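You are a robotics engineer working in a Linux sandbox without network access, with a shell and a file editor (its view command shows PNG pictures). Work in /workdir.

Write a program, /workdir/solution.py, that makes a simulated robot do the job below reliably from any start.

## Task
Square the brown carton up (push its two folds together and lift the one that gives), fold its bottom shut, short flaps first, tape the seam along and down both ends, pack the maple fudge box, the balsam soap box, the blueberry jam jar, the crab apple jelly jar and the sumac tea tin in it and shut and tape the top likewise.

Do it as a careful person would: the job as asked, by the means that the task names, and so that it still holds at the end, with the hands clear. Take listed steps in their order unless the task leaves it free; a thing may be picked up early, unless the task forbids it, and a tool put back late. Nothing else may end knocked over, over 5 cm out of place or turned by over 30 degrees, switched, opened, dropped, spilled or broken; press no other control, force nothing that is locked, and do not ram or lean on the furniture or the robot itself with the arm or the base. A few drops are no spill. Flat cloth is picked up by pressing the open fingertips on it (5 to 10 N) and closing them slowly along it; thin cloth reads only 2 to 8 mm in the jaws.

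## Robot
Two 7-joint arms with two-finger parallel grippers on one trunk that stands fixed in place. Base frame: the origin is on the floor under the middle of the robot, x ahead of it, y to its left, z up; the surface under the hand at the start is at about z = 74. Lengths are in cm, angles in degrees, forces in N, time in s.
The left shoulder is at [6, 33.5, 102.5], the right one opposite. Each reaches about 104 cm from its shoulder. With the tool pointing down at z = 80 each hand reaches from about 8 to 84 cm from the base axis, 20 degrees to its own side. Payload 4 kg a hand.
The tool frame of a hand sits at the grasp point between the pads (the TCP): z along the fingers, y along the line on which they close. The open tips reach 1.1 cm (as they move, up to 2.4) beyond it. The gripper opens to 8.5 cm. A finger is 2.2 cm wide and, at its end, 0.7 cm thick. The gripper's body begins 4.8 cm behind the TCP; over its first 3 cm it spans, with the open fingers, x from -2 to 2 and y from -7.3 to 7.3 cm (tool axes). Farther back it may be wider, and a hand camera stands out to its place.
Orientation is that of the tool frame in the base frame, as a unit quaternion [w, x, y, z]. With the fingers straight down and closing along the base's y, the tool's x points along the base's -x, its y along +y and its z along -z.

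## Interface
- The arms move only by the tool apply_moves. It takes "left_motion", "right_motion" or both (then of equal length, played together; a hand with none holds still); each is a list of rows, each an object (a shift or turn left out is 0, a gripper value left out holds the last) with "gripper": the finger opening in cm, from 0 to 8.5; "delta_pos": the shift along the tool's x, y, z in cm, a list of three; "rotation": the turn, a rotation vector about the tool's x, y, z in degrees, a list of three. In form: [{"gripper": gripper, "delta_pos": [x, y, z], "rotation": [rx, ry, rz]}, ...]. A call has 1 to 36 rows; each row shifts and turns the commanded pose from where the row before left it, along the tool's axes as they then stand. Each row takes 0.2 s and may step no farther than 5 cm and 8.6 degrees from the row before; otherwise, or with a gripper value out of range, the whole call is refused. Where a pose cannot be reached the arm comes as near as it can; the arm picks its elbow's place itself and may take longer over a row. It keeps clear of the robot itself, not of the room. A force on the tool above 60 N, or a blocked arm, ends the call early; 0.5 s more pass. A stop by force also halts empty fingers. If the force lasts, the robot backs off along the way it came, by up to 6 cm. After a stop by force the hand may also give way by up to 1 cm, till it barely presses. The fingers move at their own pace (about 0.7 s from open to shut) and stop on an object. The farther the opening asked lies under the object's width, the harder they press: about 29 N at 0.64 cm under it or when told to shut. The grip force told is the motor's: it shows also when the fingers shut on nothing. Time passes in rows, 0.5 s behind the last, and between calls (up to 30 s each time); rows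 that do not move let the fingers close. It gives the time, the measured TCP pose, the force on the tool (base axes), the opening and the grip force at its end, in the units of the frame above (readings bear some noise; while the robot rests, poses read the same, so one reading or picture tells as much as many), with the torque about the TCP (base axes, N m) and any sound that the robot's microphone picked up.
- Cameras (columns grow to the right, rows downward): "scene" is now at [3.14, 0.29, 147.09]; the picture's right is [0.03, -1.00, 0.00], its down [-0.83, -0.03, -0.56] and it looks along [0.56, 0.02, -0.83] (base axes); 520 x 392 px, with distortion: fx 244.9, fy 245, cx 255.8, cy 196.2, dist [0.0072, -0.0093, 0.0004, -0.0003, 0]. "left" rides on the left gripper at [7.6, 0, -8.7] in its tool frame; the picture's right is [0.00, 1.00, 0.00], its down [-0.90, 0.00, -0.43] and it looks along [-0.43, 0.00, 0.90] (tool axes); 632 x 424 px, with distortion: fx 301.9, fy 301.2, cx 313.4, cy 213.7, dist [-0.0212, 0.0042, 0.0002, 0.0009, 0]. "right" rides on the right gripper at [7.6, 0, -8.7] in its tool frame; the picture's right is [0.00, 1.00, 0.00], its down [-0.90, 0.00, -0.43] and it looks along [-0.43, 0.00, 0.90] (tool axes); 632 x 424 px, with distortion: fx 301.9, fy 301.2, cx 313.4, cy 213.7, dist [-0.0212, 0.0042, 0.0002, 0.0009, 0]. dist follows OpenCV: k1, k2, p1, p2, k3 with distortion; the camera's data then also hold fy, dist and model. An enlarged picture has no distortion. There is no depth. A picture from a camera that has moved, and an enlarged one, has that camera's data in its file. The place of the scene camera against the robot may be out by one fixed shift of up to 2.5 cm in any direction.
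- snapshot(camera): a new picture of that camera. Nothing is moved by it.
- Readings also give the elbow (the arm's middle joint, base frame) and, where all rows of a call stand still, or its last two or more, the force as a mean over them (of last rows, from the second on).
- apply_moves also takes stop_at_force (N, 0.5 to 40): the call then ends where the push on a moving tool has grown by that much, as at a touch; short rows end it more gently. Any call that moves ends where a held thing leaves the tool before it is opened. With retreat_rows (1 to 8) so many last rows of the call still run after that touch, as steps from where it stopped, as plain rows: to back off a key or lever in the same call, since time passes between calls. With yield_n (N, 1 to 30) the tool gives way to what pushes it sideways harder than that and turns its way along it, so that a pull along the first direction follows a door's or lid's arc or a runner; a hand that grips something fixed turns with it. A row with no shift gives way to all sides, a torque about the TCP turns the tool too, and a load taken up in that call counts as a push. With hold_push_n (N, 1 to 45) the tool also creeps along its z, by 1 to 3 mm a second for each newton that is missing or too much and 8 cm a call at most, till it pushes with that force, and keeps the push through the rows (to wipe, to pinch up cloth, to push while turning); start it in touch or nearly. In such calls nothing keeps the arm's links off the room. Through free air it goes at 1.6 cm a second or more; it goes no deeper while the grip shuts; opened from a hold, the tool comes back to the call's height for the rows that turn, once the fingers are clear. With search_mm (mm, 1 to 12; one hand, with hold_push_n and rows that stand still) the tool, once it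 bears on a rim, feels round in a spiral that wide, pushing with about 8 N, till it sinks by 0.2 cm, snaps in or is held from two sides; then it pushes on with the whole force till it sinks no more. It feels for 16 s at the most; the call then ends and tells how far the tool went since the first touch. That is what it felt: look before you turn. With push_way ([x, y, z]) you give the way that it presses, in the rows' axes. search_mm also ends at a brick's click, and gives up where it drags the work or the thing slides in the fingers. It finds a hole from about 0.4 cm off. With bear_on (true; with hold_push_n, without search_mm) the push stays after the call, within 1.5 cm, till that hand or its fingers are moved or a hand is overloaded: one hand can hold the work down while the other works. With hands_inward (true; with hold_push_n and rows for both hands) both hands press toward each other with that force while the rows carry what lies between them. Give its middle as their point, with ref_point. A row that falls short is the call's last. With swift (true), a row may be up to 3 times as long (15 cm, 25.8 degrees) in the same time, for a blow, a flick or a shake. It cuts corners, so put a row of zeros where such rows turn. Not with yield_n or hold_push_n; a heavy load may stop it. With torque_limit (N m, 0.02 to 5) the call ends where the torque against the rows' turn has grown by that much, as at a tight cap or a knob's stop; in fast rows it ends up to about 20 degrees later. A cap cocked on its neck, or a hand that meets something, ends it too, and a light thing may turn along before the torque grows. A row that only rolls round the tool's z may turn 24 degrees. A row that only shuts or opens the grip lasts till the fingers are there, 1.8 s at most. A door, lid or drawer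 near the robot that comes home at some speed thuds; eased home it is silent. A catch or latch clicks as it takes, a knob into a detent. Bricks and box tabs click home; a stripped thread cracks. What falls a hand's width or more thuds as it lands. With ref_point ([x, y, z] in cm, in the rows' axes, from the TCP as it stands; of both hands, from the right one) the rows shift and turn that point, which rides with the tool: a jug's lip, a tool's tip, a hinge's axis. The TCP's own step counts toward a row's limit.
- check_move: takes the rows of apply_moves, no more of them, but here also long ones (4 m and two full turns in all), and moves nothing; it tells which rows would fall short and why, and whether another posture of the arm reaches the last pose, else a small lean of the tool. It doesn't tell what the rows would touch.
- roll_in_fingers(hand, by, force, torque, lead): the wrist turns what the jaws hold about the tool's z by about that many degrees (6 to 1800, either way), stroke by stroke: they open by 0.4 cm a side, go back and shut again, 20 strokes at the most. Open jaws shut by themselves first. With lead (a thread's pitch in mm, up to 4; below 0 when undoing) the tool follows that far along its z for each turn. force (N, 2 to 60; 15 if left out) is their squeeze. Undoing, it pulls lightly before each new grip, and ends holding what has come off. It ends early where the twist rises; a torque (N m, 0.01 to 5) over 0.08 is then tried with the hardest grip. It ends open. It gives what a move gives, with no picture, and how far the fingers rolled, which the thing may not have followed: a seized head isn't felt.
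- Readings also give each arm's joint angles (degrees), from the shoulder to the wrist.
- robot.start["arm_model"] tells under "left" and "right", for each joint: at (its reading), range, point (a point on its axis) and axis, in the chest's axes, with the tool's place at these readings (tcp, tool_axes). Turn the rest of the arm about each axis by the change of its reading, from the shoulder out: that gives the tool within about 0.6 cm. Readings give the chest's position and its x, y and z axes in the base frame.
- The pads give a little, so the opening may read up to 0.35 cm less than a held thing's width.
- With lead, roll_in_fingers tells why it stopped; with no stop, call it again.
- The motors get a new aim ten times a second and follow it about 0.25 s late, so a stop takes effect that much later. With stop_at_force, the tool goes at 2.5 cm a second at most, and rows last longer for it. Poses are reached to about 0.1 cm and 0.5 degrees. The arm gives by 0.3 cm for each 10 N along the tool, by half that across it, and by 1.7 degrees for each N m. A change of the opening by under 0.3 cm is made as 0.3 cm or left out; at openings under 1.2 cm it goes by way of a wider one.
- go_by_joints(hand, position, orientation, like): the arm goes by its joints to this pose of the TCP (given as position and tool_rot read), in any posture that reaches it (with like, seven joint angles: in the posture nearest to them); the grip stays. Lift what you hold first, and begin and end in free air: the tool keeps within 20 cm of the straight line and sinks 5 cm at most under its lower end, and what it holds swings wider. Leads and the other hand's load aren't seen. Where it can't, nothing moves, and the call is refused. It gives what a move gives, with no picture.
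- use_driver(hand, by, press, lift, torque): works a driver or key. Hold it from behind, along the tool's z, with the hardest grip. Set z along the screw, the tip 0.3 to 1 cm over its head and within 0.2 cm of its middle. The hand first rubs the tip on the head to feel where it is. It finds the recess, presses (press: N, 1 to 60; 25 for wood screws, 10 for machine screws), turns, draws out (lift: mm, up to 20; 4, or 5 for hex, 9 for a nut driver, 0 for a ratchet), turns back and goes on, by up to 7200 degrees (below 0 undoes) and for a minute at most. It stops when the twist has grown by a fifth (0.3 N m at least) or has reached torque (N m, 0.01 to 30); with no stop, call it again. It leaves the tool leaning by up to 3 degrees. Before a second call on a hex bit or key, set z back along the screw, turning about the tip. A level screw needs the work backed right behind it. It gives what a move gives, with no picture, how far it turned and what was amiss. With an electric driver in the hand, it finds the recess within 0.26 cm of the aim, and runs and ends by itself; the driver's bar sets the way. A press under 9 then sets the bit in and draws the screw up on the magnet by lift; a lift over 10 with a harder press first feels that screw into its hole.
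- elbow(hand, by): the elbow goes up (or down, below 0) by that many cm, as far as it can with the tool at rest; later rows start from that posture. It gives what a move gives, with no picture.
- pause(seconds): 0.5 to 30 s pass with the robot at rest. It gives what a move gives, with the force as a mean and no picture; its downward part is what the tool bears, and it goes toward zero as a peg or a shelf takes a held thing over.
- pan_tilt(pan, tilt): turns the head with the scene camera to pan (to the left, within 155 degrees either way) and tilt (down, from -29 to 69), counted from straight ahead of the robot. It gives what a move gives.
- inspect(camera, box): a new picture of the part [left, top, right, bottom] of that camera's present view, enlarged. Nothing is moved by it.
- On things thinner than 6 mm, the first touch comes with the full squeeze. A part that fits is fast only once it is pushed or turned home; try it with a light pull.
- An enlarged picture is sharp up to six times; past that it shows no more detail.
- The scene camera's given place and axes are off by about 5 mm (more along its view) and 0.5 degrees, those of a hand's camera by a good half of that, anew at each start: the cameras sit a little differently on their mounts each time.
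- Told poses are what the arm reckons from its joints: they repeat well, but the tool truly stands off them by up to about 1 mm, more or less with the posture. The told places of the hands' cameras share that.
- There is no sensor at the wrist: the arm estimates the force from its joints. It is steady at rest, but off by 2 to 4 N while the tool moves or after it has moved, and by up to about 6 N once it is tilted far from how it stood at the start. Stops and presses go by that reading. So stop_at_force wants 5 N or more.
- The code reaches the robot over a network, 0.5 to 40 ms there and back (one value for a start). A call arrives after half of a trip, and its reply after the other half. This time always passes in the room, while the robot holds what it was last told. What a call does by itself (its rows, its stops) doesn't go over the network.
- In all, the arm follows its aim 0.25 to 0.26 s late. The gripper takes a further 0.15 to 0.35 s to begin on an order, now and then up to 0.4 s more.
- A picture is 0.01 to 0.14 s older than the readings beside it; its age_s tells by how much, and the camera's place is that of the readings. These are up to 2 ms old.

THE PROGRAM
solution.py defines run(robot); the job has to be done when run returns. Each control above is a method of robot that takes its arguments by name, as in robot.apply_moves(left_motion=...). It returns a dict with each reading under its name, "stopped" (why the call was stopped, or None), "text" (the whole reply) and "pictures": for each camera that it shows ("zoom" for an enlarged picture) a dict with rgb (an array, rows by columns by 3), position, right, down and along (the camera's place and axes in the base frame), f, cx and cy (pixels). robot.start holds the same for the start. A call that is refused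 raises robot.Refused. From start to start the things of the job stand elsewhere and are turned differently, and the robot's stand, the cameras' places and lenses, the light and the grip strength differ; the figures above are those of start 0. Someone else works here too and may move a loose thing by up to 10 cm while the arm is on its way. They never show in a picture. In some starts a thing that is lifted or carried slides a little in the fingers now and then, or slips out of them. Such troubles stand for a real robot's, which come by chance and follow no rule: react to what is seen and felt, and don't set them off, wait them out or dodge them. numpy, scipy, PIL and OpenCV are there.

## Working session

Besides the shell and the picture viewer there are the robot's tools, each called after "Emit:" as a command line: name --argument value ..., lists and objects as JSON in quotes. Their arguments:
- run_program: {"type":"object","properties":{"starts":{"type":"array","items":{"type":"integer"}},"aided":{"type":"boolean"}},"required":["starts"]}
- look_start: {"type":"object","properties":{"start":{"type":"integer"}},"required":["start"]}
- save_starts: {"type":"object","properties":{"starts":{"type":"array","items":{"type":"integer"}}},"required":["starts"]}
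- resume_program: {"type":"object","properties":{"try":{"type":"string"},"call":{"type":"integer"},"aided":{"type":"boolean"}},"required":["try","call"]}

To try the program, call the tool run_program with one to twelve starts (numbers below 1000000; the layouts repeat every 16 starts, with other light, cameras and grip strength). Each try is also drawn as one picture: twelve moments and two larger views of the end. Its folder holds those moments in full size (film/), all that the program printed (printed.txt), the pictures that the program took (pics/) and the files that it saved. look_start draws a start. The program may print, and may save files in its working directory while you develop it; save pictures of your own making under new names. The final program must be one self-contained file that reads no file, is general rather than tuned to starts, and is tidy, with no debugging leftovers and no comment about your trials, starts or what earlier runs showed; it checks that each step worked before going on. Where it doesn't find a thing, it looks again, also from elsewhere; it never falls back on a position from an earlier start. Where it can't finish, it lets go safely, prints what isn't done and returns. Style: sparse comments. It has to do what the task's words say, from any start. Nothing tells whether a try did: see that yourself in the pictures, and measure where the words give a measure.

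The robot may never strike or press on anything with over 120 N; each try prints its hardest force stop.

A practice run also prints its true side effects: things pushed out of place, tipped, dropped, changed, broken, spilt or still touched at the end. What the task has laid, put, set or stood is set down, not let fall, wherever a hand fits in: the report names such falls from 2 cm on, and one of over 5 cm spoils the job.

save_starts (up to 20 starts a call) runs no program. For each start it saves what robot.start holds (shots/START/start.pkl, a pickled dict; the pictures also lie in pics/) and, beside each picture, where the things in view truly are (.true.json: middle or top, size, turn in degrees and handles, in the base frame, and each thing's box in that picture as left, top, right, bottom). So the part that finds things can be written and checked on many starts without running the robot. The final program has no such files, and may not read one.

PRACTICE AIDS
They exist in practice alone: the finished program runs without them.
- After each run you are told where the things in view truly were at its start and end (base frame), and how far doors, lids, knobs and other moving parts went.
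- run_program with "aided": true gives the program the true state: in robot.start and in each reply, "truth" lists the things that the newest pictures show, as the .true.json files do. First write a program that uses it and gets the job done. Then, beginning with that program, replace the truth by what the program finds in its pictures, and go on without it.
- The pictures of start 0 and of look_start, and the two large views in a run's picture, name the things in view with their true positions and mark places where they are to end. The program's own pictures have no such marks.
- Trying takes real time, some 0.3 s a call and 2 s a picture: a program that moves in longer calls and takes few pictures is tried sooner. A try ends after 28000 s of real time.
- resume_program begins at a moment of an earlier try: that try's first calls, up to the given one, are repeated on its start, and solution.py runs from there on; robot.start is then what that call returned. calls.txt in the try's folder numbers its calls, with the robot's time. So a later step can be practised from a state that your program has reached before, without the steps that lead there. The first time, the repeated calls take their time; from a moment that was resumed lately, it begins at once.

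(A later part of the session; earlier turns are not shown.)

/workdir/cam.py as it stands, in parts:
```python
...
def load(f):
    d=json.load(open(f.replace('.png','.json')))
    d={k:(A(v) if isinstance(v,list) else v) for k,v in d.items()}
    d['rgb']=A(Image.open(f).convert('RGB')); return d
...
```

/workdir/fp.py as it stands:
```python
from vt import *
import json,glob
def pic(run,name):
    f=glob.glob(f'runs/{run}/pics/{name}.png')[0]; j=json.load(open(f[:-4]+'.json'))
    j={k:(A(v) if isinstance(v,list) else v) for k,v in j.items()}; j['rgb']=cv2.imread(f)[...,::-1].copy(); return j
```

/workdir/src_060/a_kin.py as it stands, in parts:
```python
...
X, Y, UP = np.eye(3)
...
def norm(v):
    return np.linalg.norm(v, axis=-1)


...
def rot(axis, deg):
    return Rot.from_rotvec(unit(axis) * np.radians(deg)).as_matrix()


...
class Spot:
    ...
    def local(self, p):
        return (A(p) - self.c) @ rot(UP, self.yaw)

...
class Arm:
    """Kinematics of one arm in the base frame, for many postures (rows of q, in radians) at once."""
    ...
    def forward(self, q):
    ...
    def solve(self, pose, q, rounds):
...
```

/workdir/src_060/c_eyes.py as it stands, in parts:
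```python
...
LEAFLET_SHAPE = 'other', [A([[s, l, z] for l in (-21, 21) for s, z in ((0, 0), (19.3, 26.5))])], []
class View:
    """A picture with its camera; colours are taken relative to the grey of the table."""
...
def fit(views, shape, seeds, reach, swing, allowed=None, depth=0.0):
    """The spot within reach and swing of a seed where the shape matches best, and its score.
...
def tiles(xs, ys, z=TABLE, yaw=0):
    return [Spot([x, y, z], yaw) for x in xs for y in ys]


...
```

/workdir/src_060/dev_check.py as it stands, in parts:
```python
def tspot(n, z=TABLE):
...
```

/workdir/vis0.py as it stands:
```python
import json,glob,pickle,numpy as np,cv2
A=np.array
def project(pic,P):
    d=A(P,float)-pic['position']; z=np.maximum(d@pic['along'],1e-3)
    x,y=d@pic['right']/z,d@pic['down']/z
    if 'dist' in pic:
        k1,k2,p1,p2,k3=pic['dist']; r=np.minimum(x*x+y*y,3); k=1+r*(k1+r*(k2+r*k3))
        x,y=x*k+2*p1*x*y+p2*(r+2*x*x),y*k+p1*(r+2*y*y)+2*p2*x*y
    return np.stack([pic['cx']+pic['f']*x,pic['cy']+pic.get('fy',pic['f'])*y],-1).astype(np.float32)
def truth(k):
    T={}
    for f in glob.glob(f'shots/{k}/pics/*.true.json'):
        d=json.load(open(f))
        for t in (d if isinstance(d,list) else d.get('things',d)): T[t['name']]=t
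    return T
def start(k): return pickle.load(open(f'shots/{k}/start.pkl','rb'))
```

View /workdir/v/m.png

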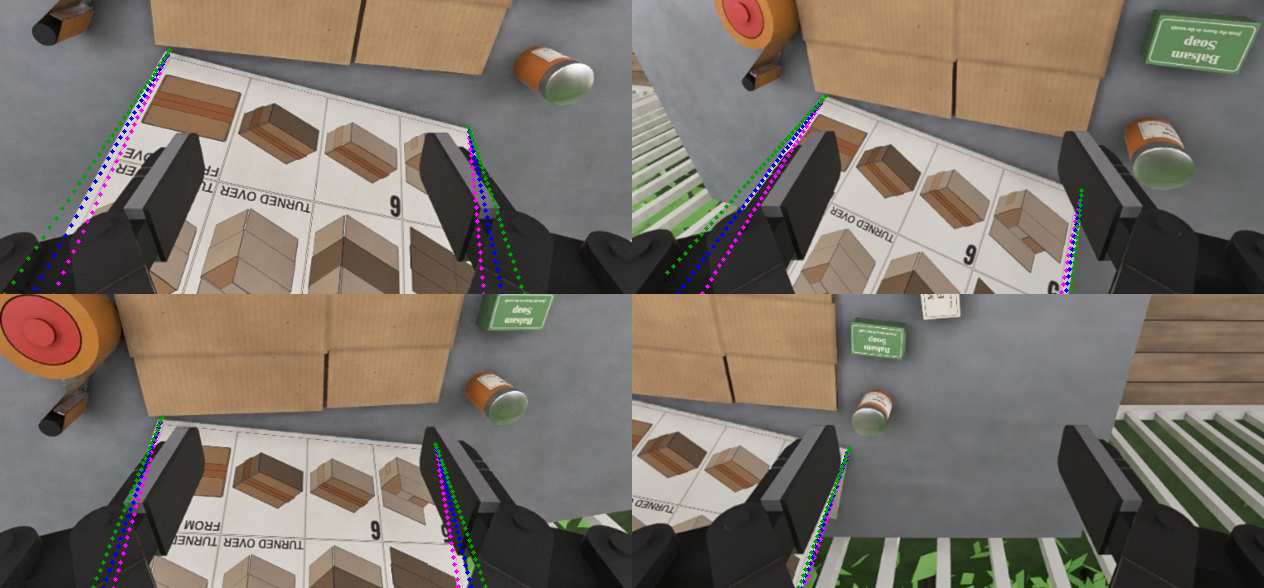

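```bash
cd /workdir; cat > t_leaf.py <<'E'
from fp import *
import vis0,re
SH=('other',[A([[s,l,z] for l in (-21,21) for s,z in ((0,0),(13.9,26.3))])],[])
out={}
for d in sorted(glob.glob('runs/06[01]_start*')):
    k=int(d[-2:]); T=vis0.truth(k%16)
    n=[f.split('/')[-1][:-4] for f in sorted(glob.glob(d+'/pics/0[0-3]*scene.png'))][2]
    v=View(pic(d[5:],n)); r=[fit([v],sh,tiles(range(58,95,12),range(-40,21,12)),6,25) for sh in (LEAFLET_SHAPE,SH)]
    t=''
    if 'carton leaflet' in T: L=tspot(T,'carton leaflet'); t=(L.c[:2].round(1),L.yaw)
    print(k%16,[(s.c[:2].round(1),round(s.yaw),round(float(sc),2)) for s,sc in r],t)
E
python3 t_leaf.py; cat layouts.json | head -c 1500; for r in 058_start73 058_start76; do grep -n "lay_tape" runs/$r/log.txt | cut -c1-130 | sed -n '1,4p;18,24p'; done
```

```text
0 [(array([ 84.1, -18.8]), 0, 0.65), (array([ 84.4, -18.5]), -1, 0.65)] 
1 [(array([ 67.7, -32.6]), -1, 0.62), (array([ 67.6, -32.1]), -1, 0.62)] (array([ 68.2, -33. ]), 0.0)
2 [(array([ 82.8, -11.2]), -2, 0.62), (array([ 83.2, -11. ]), -2, 0.61)] 
3 [(array([ 68.2, -12.4]), -3, 0.63), (array([ 69. , -12.1]), -5, 0.58)] (array([ 70.5, -13.1]), -4.0)
4 [(array([ 74. , -21.2]), -9, 0.62), (array([ 74.4, -21.1]), -9, 0.65)] (array([ 73.7, -22.4]), -8.0)
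5 [(array([ 76.3, -10.8]), -8, 0.61), (array([ 77.1, -10.6]), -8, 0.69)] 
6 [(array([ 74.9, -16.5]), 9, 0.51), (array([ 74.8, -16.6]), 8, 0.58)] 
7 [(array([ 73.1, -18.1]), -1, 0.62), (array([ 73.7, -18.2]), 0, 0.63)] (array([ 73.2, -18. ]), 0.0)
8 [(array([ 69.7, -37.6]), -7, 0.5), (array([ 69.6, -37.5]), -6, 0.56)] (array([ 67.7, -34.6]), -6.0)
9 [(array([ 64.6, -13.6]), -17, 0.57), (array([ 64.7, -13.9]), -14, 0.63)] (array([ 62.3, -15.3]), -16.0)
10 [(array([ 83.7, -27.5]), -1, 0.62), (array([ 84.1, -27.1]), 0, 0.6)] 
11 [(array([ 66.1, -16.2]), 4, 0.63), (array([ 66.6, -16. ]), 5, 0.7)] (array([ 68. , -15.1]), 5.0)
12 [(array([63.6, -2.8]), -5, 0.59), (array([63.8, -2.9]), -5, 0.68)] (array([62.6, -2.9]), -6.0)
13 [(array([ 70.5, -12.6]), 2, 0.59), (array([ 71.2, -12.6]), 2, 0.57)] (array([ 69. , -11.2]), 3.0)
14 [(array([ 63.5, -21.6]), -16, 0.57), (array([ 64.2, -21.3]), -16, 0.67)] (array([ 62.9, -23.3]), -15.0)
15 [(array([74.7, -1.5]), 6, 0.52), (array([75.5, -1.2]), 5, 0.57)] 
{"0": {"red tape gun": {"name": "red tape gun", "centre": [61.6, -58.7, 76.9], "size": [30.7, 12.5, 5.8], "yaw": 22.0, "tilt": 0, "foot_top_z": [74.0, 79.8], "handles": [[53.6, -63.8, 76.9]]}}, "1": {"red tape gun": {"name": "red tape gun", "centre": [38.8, -67.8, 76.9], "size": [30.7, 12.5, 5.8], "yaw": 5.0, "tilt": 0, "foot_top_z": [74.0, 79.8], "handles": [[29.7, -70.3, 76.9]]}}, "2": {"red tape gun": {"name": "red tape gun", "centre": [53.8, -47.8, 76.9], "size": [30.7, 12.5, 5.8], "yaw": 5.0, "tilt": 0, "foot_top_z": [74.0, 79.8], "handles": [[44.7, -50.3, 76.9]]}}, "3": {"red tape gun": {"name": "red tape gun", "centre": [49.5, -50.9, 76.9], "size": [30.7, 12.5, 5.8], "yaw": -7.0, "tilt": 0, "foot_top_z": [74.0, 79.8], "handles": [[40.0, -51.5, 76.9]]}}, "4": {"red tape gun": {"name":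 "red tape gun", "centre": [47.8, -60.0, 76.9], "size": [30.7, 12.5, 5.8], "yaw": 13.0, "tilt": 0, "foot_top_z": [74.0, 79.8], "handles": [[39.1, -63.7, 76.9]]}}, "5": {"red tape gun": {"name": "red tape gun", "centre": [57.7, -48.1, 76.9], "size": [30.7, 12.5, 5.8], "yaw": -11.0, "tilt": 0, "foot_top_z": [74.0, 79.8], "handles": [[48.2, -48.1, 76.9]]}}, "6": {"red tape gun": {"name": "red tape gun", "centre": [49.4, -51.2, 76.9], "size": [30.7, 12.5, 5.8], "yaw": 5.0, "tilt": 0, "foot_top_z": [74.0, 79.8], "handles": [[40.2, -53.8, 76.9]]}}, "7": {"red tape gun": {"name": "red tape gun", "centre": [43.8, -52.8, 76.9], "size": [30.7, 12.5, 5.8], "yaw": 5.0, "tilt": 0, "foot_top_z": [74.0, 7190:184 t389 lay_tape:1658 appl r[59.6,5.4,113.1] F[4,2,-3] g2.2/39   
192:186 t391 lay_tape:1660 appl r[59.5,5.4,105.6] F[4,3,-5] g2.2/39   
201:195 t401 lay_tape:1664 appl r[57.1,3.9,110.9] F[10,6,-6] g2.3/39  rip, rip 
202:196 t404 lay_tape:1668 appl r[50.1,-0.0,111.9] F[6,4,-1] g2.2/39  rip 
393:395 t881 lay_tape:1664 appl r[57.2,4.2,102.7] F[9,4,0] g2.3/39  rip, snap, rip, rip 
394:396 t884 lay_tape:1668 appl r[50.3,0.3,103.4] F[5,3,-2] g2.2/39  rip 
396:398 t888 lay_tape:1671 appl r[42.4,-4.0,103.8] F[4,2,4] g2.2/38  rip, rip 
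397:399 t889 lay_tape:1674 appl l[34.4,-8.4,87.4] F[2,1,-1] g7.0/0 stopped in row 3 (left hand): the held thing left the tool; the
398:400 t890 lay_tape:1674 appl l[34.5,-8.6,90.2] F[1,0,0] g7.0/0   
399:401 t894 lay_tape:1675 appl l[38.9,2.9,87.1] F[0,1,2] g5.0/0   
400:402 t896 lay_tape:1676 appl l[38.9,2.8,86.8] F[-2,4,21] g5.2/5   
145:142 t313 lay_tape:1658 appl r[57.2,7.4,113.0] F[5,4,-8] g2.2/42   
147:144 t315 lay_tape:1660 appl r[57.2,7.4,104.8] F[5,4,-6] g2.2/42   
156:153 t324 lay_tape:1664 appl r[55.0,5.8,110.8] F[12,5,-8] g2.3/42  rip, rip 
157:154 t327 lay_tape:1668 appl r[48.0,1.7,111.9] F[8,3,-3] g2.2/42  rip 
363:369 t844 lay_tape:1664 appl r[55.4,6.3,102.9] F[11,5,0] g2.3/42  rip, snap, rip, rip 
364:370 t848 lay_tape:1668 appl r[48.5,2.2,103.5] F[10,4,-3] g2.2/42  rip 
366:372 t850 lay_tape:1671 appl r[40.9,-2.4,103.7] F[8,4,5] g2.2/42  rip, rip 
367:373 t852 lay_tape:1674 appl l[33.3,-7.1,86.5] F[0,0,-2] g7.0/0 stopped in row 3 (left hand): the held thing left the tool; the
368:374 t853 lay_tape:1674 appl l[33.5,-7.3,90.1] F[-1,1,-2] g7.0/0   
369:375 t857 lay_tape:1675 appl l[37.0,4.3,87.3] F[-1,-1,-1] g5.0/0   
370:376 t859 lay_tape:1676 appl l[37.0,4.2,86.7] F[-3,2,22] g5.1/6   
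```

```bash
cd /workdir && cat > t_leaf2.py <<'E'
from fp import *
import vis0,pickle
exec(open('src/b_hands.py').read())
for d in sorted(glob.glob('runs/05[578]_start*')):
    k=int(d[-2:])%16; T=vis0.truth(k)
    if 'carton leaflet' not in T: continue
    L=tspot(T,'carton leaflet'); arm=Arm(vis0.start(k),'right')
    ax=rot(UP,L.yaw)@rot(Y,28); c=L.c+ax[:,2]*14.9
    dist=lambda p:norm(np.maximum(np.abs((p-c)@ax)-[0.15,21,14.9],0))
    for e in load(d[5:]):
        n=e['now']
        if e['kind']=='gun_in_hand' and n['right_position'][0]>54 and n['right_position'][1]>-10:
            q=np.radians([n['right_joint angles']]); p,R,_,_=arm.forward(q)
            if abs(R[0][2,0])<0.9: continue
            p=p[0]-UP*8.3
            for _ in range(3): q,ok=arm.solve((p,R[0]),q,10)
            _,_,pts,a=arm.forward(q); w=pts[0,5]; a=a[0,5]
            seg=A([w+a*t for t in np.linspace(-2.5,2.5,5)]); fore=A([w+(pts[0,3]-w)*t for t in np.linspace(0.2,1,9)])
            print(d[5:],k,e['call'],'cant %.0f'%np.degrees(np.arcsin(-R[0][2,2])),'wrist',L.local(w).round(1),'centre %.1f seg %.1f fore %.1f'%(dist(w),dist(seg).min(),dist(fore).min()),'axis',(a@ax).round(1))
E
python3 t_leaf2.py
```

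```text
Traceback (most recent call last):
  File "/workdir/t_leaf2.py", line 12, in <module>
    if e['kind']=='gun_in_hand' and n['right_position'][0]>54 and n['right_position'][1]>-10:
                                    ~^^^^^^^^^^^^^^^^^^
KeyError: 'right_position'
```

```bash
cd /workdir && wc -l src/*.py && ls
```

```text
## REAL PROGRAM in src/ (a_kin, b_hands, c_eyes, d_job; dev_*.py only for practice); build with ./b.sh; mock.py = offline reach check
work pose ridge (tape reach): x=clip(48,edge+15.5,foot-18); y=-10-1.5(x-46); yaw=19-2.2(x-46)
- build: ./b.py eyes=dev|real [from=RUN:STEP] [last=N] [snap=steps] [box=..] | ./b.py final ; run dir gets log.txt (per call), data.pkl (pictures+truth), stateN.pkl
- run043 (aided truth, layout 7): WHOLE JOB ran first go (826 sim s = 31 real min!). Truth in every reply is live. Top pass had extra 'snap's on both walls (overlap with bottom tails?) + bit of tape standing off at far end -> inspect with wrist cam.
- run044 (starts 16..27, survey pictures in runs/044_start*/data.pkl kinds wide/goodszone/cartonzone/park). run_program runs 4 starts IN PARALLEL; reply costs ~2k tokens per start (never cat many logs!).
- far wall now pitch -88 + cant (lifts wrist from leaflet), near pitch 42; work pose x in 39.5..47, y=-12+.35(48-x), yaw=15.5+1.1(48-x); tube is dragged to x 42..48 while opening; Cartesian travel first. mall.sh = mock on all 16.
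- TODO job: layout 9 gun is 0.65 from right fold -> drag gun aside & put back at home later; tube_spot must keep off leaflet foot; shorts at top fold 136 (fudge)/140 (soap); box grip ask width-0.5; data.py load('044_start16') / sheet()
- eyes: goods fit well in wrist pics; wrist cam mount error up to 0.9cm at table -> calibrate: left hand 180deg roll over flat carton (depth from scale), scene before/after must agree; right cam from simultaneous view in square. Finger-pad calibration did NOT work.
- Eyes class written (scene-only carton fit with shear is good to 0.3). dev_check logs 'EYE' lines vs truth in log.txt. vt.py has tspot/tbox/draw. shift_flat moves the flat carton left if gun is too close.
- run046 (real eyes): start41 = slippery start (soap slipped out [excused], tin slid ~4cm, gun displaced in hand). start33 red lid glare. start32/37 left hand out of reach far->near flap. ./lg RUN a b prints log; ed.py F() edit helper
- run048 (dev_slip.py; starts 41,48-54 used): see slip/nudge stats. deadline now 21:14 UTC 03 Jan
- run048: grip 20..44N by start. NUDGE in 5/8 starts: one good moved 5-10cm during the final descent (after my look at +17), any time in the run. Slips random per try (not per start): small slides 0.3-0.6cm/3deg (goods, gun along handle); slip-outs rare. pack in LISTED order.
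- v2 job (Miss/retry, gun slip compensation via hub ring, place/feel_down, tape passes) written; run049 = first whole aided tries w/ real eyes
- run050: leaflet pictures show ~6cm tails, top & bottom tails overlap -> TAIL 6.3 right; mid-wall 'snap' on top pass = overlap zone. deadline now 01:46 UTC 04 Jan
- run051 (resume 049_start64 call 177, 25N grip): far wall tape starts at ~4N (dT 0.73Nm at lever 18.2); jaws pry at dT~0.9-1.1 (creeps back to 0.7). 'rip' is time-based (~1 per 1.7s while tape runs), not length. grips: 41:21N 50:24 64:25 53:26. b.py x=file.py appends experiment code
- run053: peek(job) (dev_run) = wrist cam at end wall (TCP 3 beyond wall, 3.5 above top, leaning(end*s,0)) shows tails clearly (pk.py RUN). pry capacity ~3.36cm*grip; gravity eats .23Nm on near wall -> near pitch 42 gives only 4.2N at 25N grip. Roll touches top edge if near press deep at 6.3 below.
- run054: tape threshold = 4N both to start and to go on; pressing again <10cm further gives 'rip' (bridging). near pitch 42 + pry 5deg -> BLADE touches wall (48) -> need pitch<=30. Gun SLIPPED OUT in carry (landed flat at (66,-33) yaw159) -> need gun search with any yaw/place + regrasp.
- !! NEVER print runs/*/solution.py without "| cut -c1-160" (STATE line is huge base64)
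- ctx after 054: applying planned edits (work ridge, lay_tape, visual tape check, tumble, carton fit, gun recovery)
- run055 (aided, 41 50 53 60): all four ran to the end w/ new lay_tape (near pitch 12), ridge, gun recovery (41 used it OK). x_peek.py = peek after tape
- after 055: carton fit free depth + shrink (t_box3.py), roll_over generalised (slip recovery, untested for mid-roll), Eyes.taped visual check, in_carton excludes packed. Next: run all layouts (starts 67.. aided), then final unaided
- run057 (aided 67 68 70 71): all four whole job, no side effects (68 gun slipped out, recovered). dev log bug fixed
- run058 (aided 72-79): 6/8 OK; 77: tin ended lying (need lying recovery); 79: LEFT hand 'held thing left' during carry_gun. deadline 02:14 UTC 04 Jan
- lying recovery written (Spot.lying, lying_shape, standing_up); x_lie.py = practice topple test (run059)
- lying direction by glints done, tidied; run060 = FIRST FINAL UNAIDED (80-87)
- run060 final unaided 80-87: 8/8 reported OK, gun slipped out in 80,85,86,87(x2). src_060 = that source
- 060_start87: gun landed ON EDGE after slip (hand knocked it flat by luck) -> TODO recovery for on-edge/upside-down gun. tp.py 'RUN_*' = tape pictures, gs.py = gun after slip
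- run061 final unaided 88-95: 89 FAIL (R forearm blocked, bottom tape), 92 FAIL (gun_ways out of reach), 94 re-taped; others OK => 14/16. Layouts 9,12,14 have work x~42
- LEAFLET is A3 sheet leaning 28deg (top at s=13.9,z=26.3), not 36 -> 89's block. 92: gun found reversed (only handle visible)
   223 src/a_kin.py
   269 src/b_hands.py
   410 src/c_eyes.py
    18 src/collect.py
   845 src/d_job.py
    73 src/dev_check.py
    82 src/dev_eyes.py
   112 src/dev_run.py
    58 src/dev_slip.py
  2090 total
all.py
b.py
cam.py
crop.py
data.py
dbg.py
e.py
e1.py
e25.py
e26.py
ed.py
fp.py
gs.py
gun.py
h.py
layouts.json
lg
lib.py
lib0.py
lie_cases.pkl
mall.sh
mk.sh
mock.py
mont.py
pics
pk.py
reach1.py
reach2.py
runs
shots
solution.py
src
src_058
src_060
srs.py
start0
t.py
t1.py
t_box.py
t_box2.py
t_box3.py
t_good.py
t_gun.py
t_leaf.py
t_leaf2.py
t_lie.py
t_lie2.py
t_lie3.py
t_lie4.py
t_lie5.py
t_lie6.py
t_pitch.py
t_pitch2.py
t_tape.py
t_tmp.py
t_up.py
tp.py
unused.py
v
vis0.py
vt.py
x_blk.py
x_lie.py
x_peek.py
x_tape.py
```

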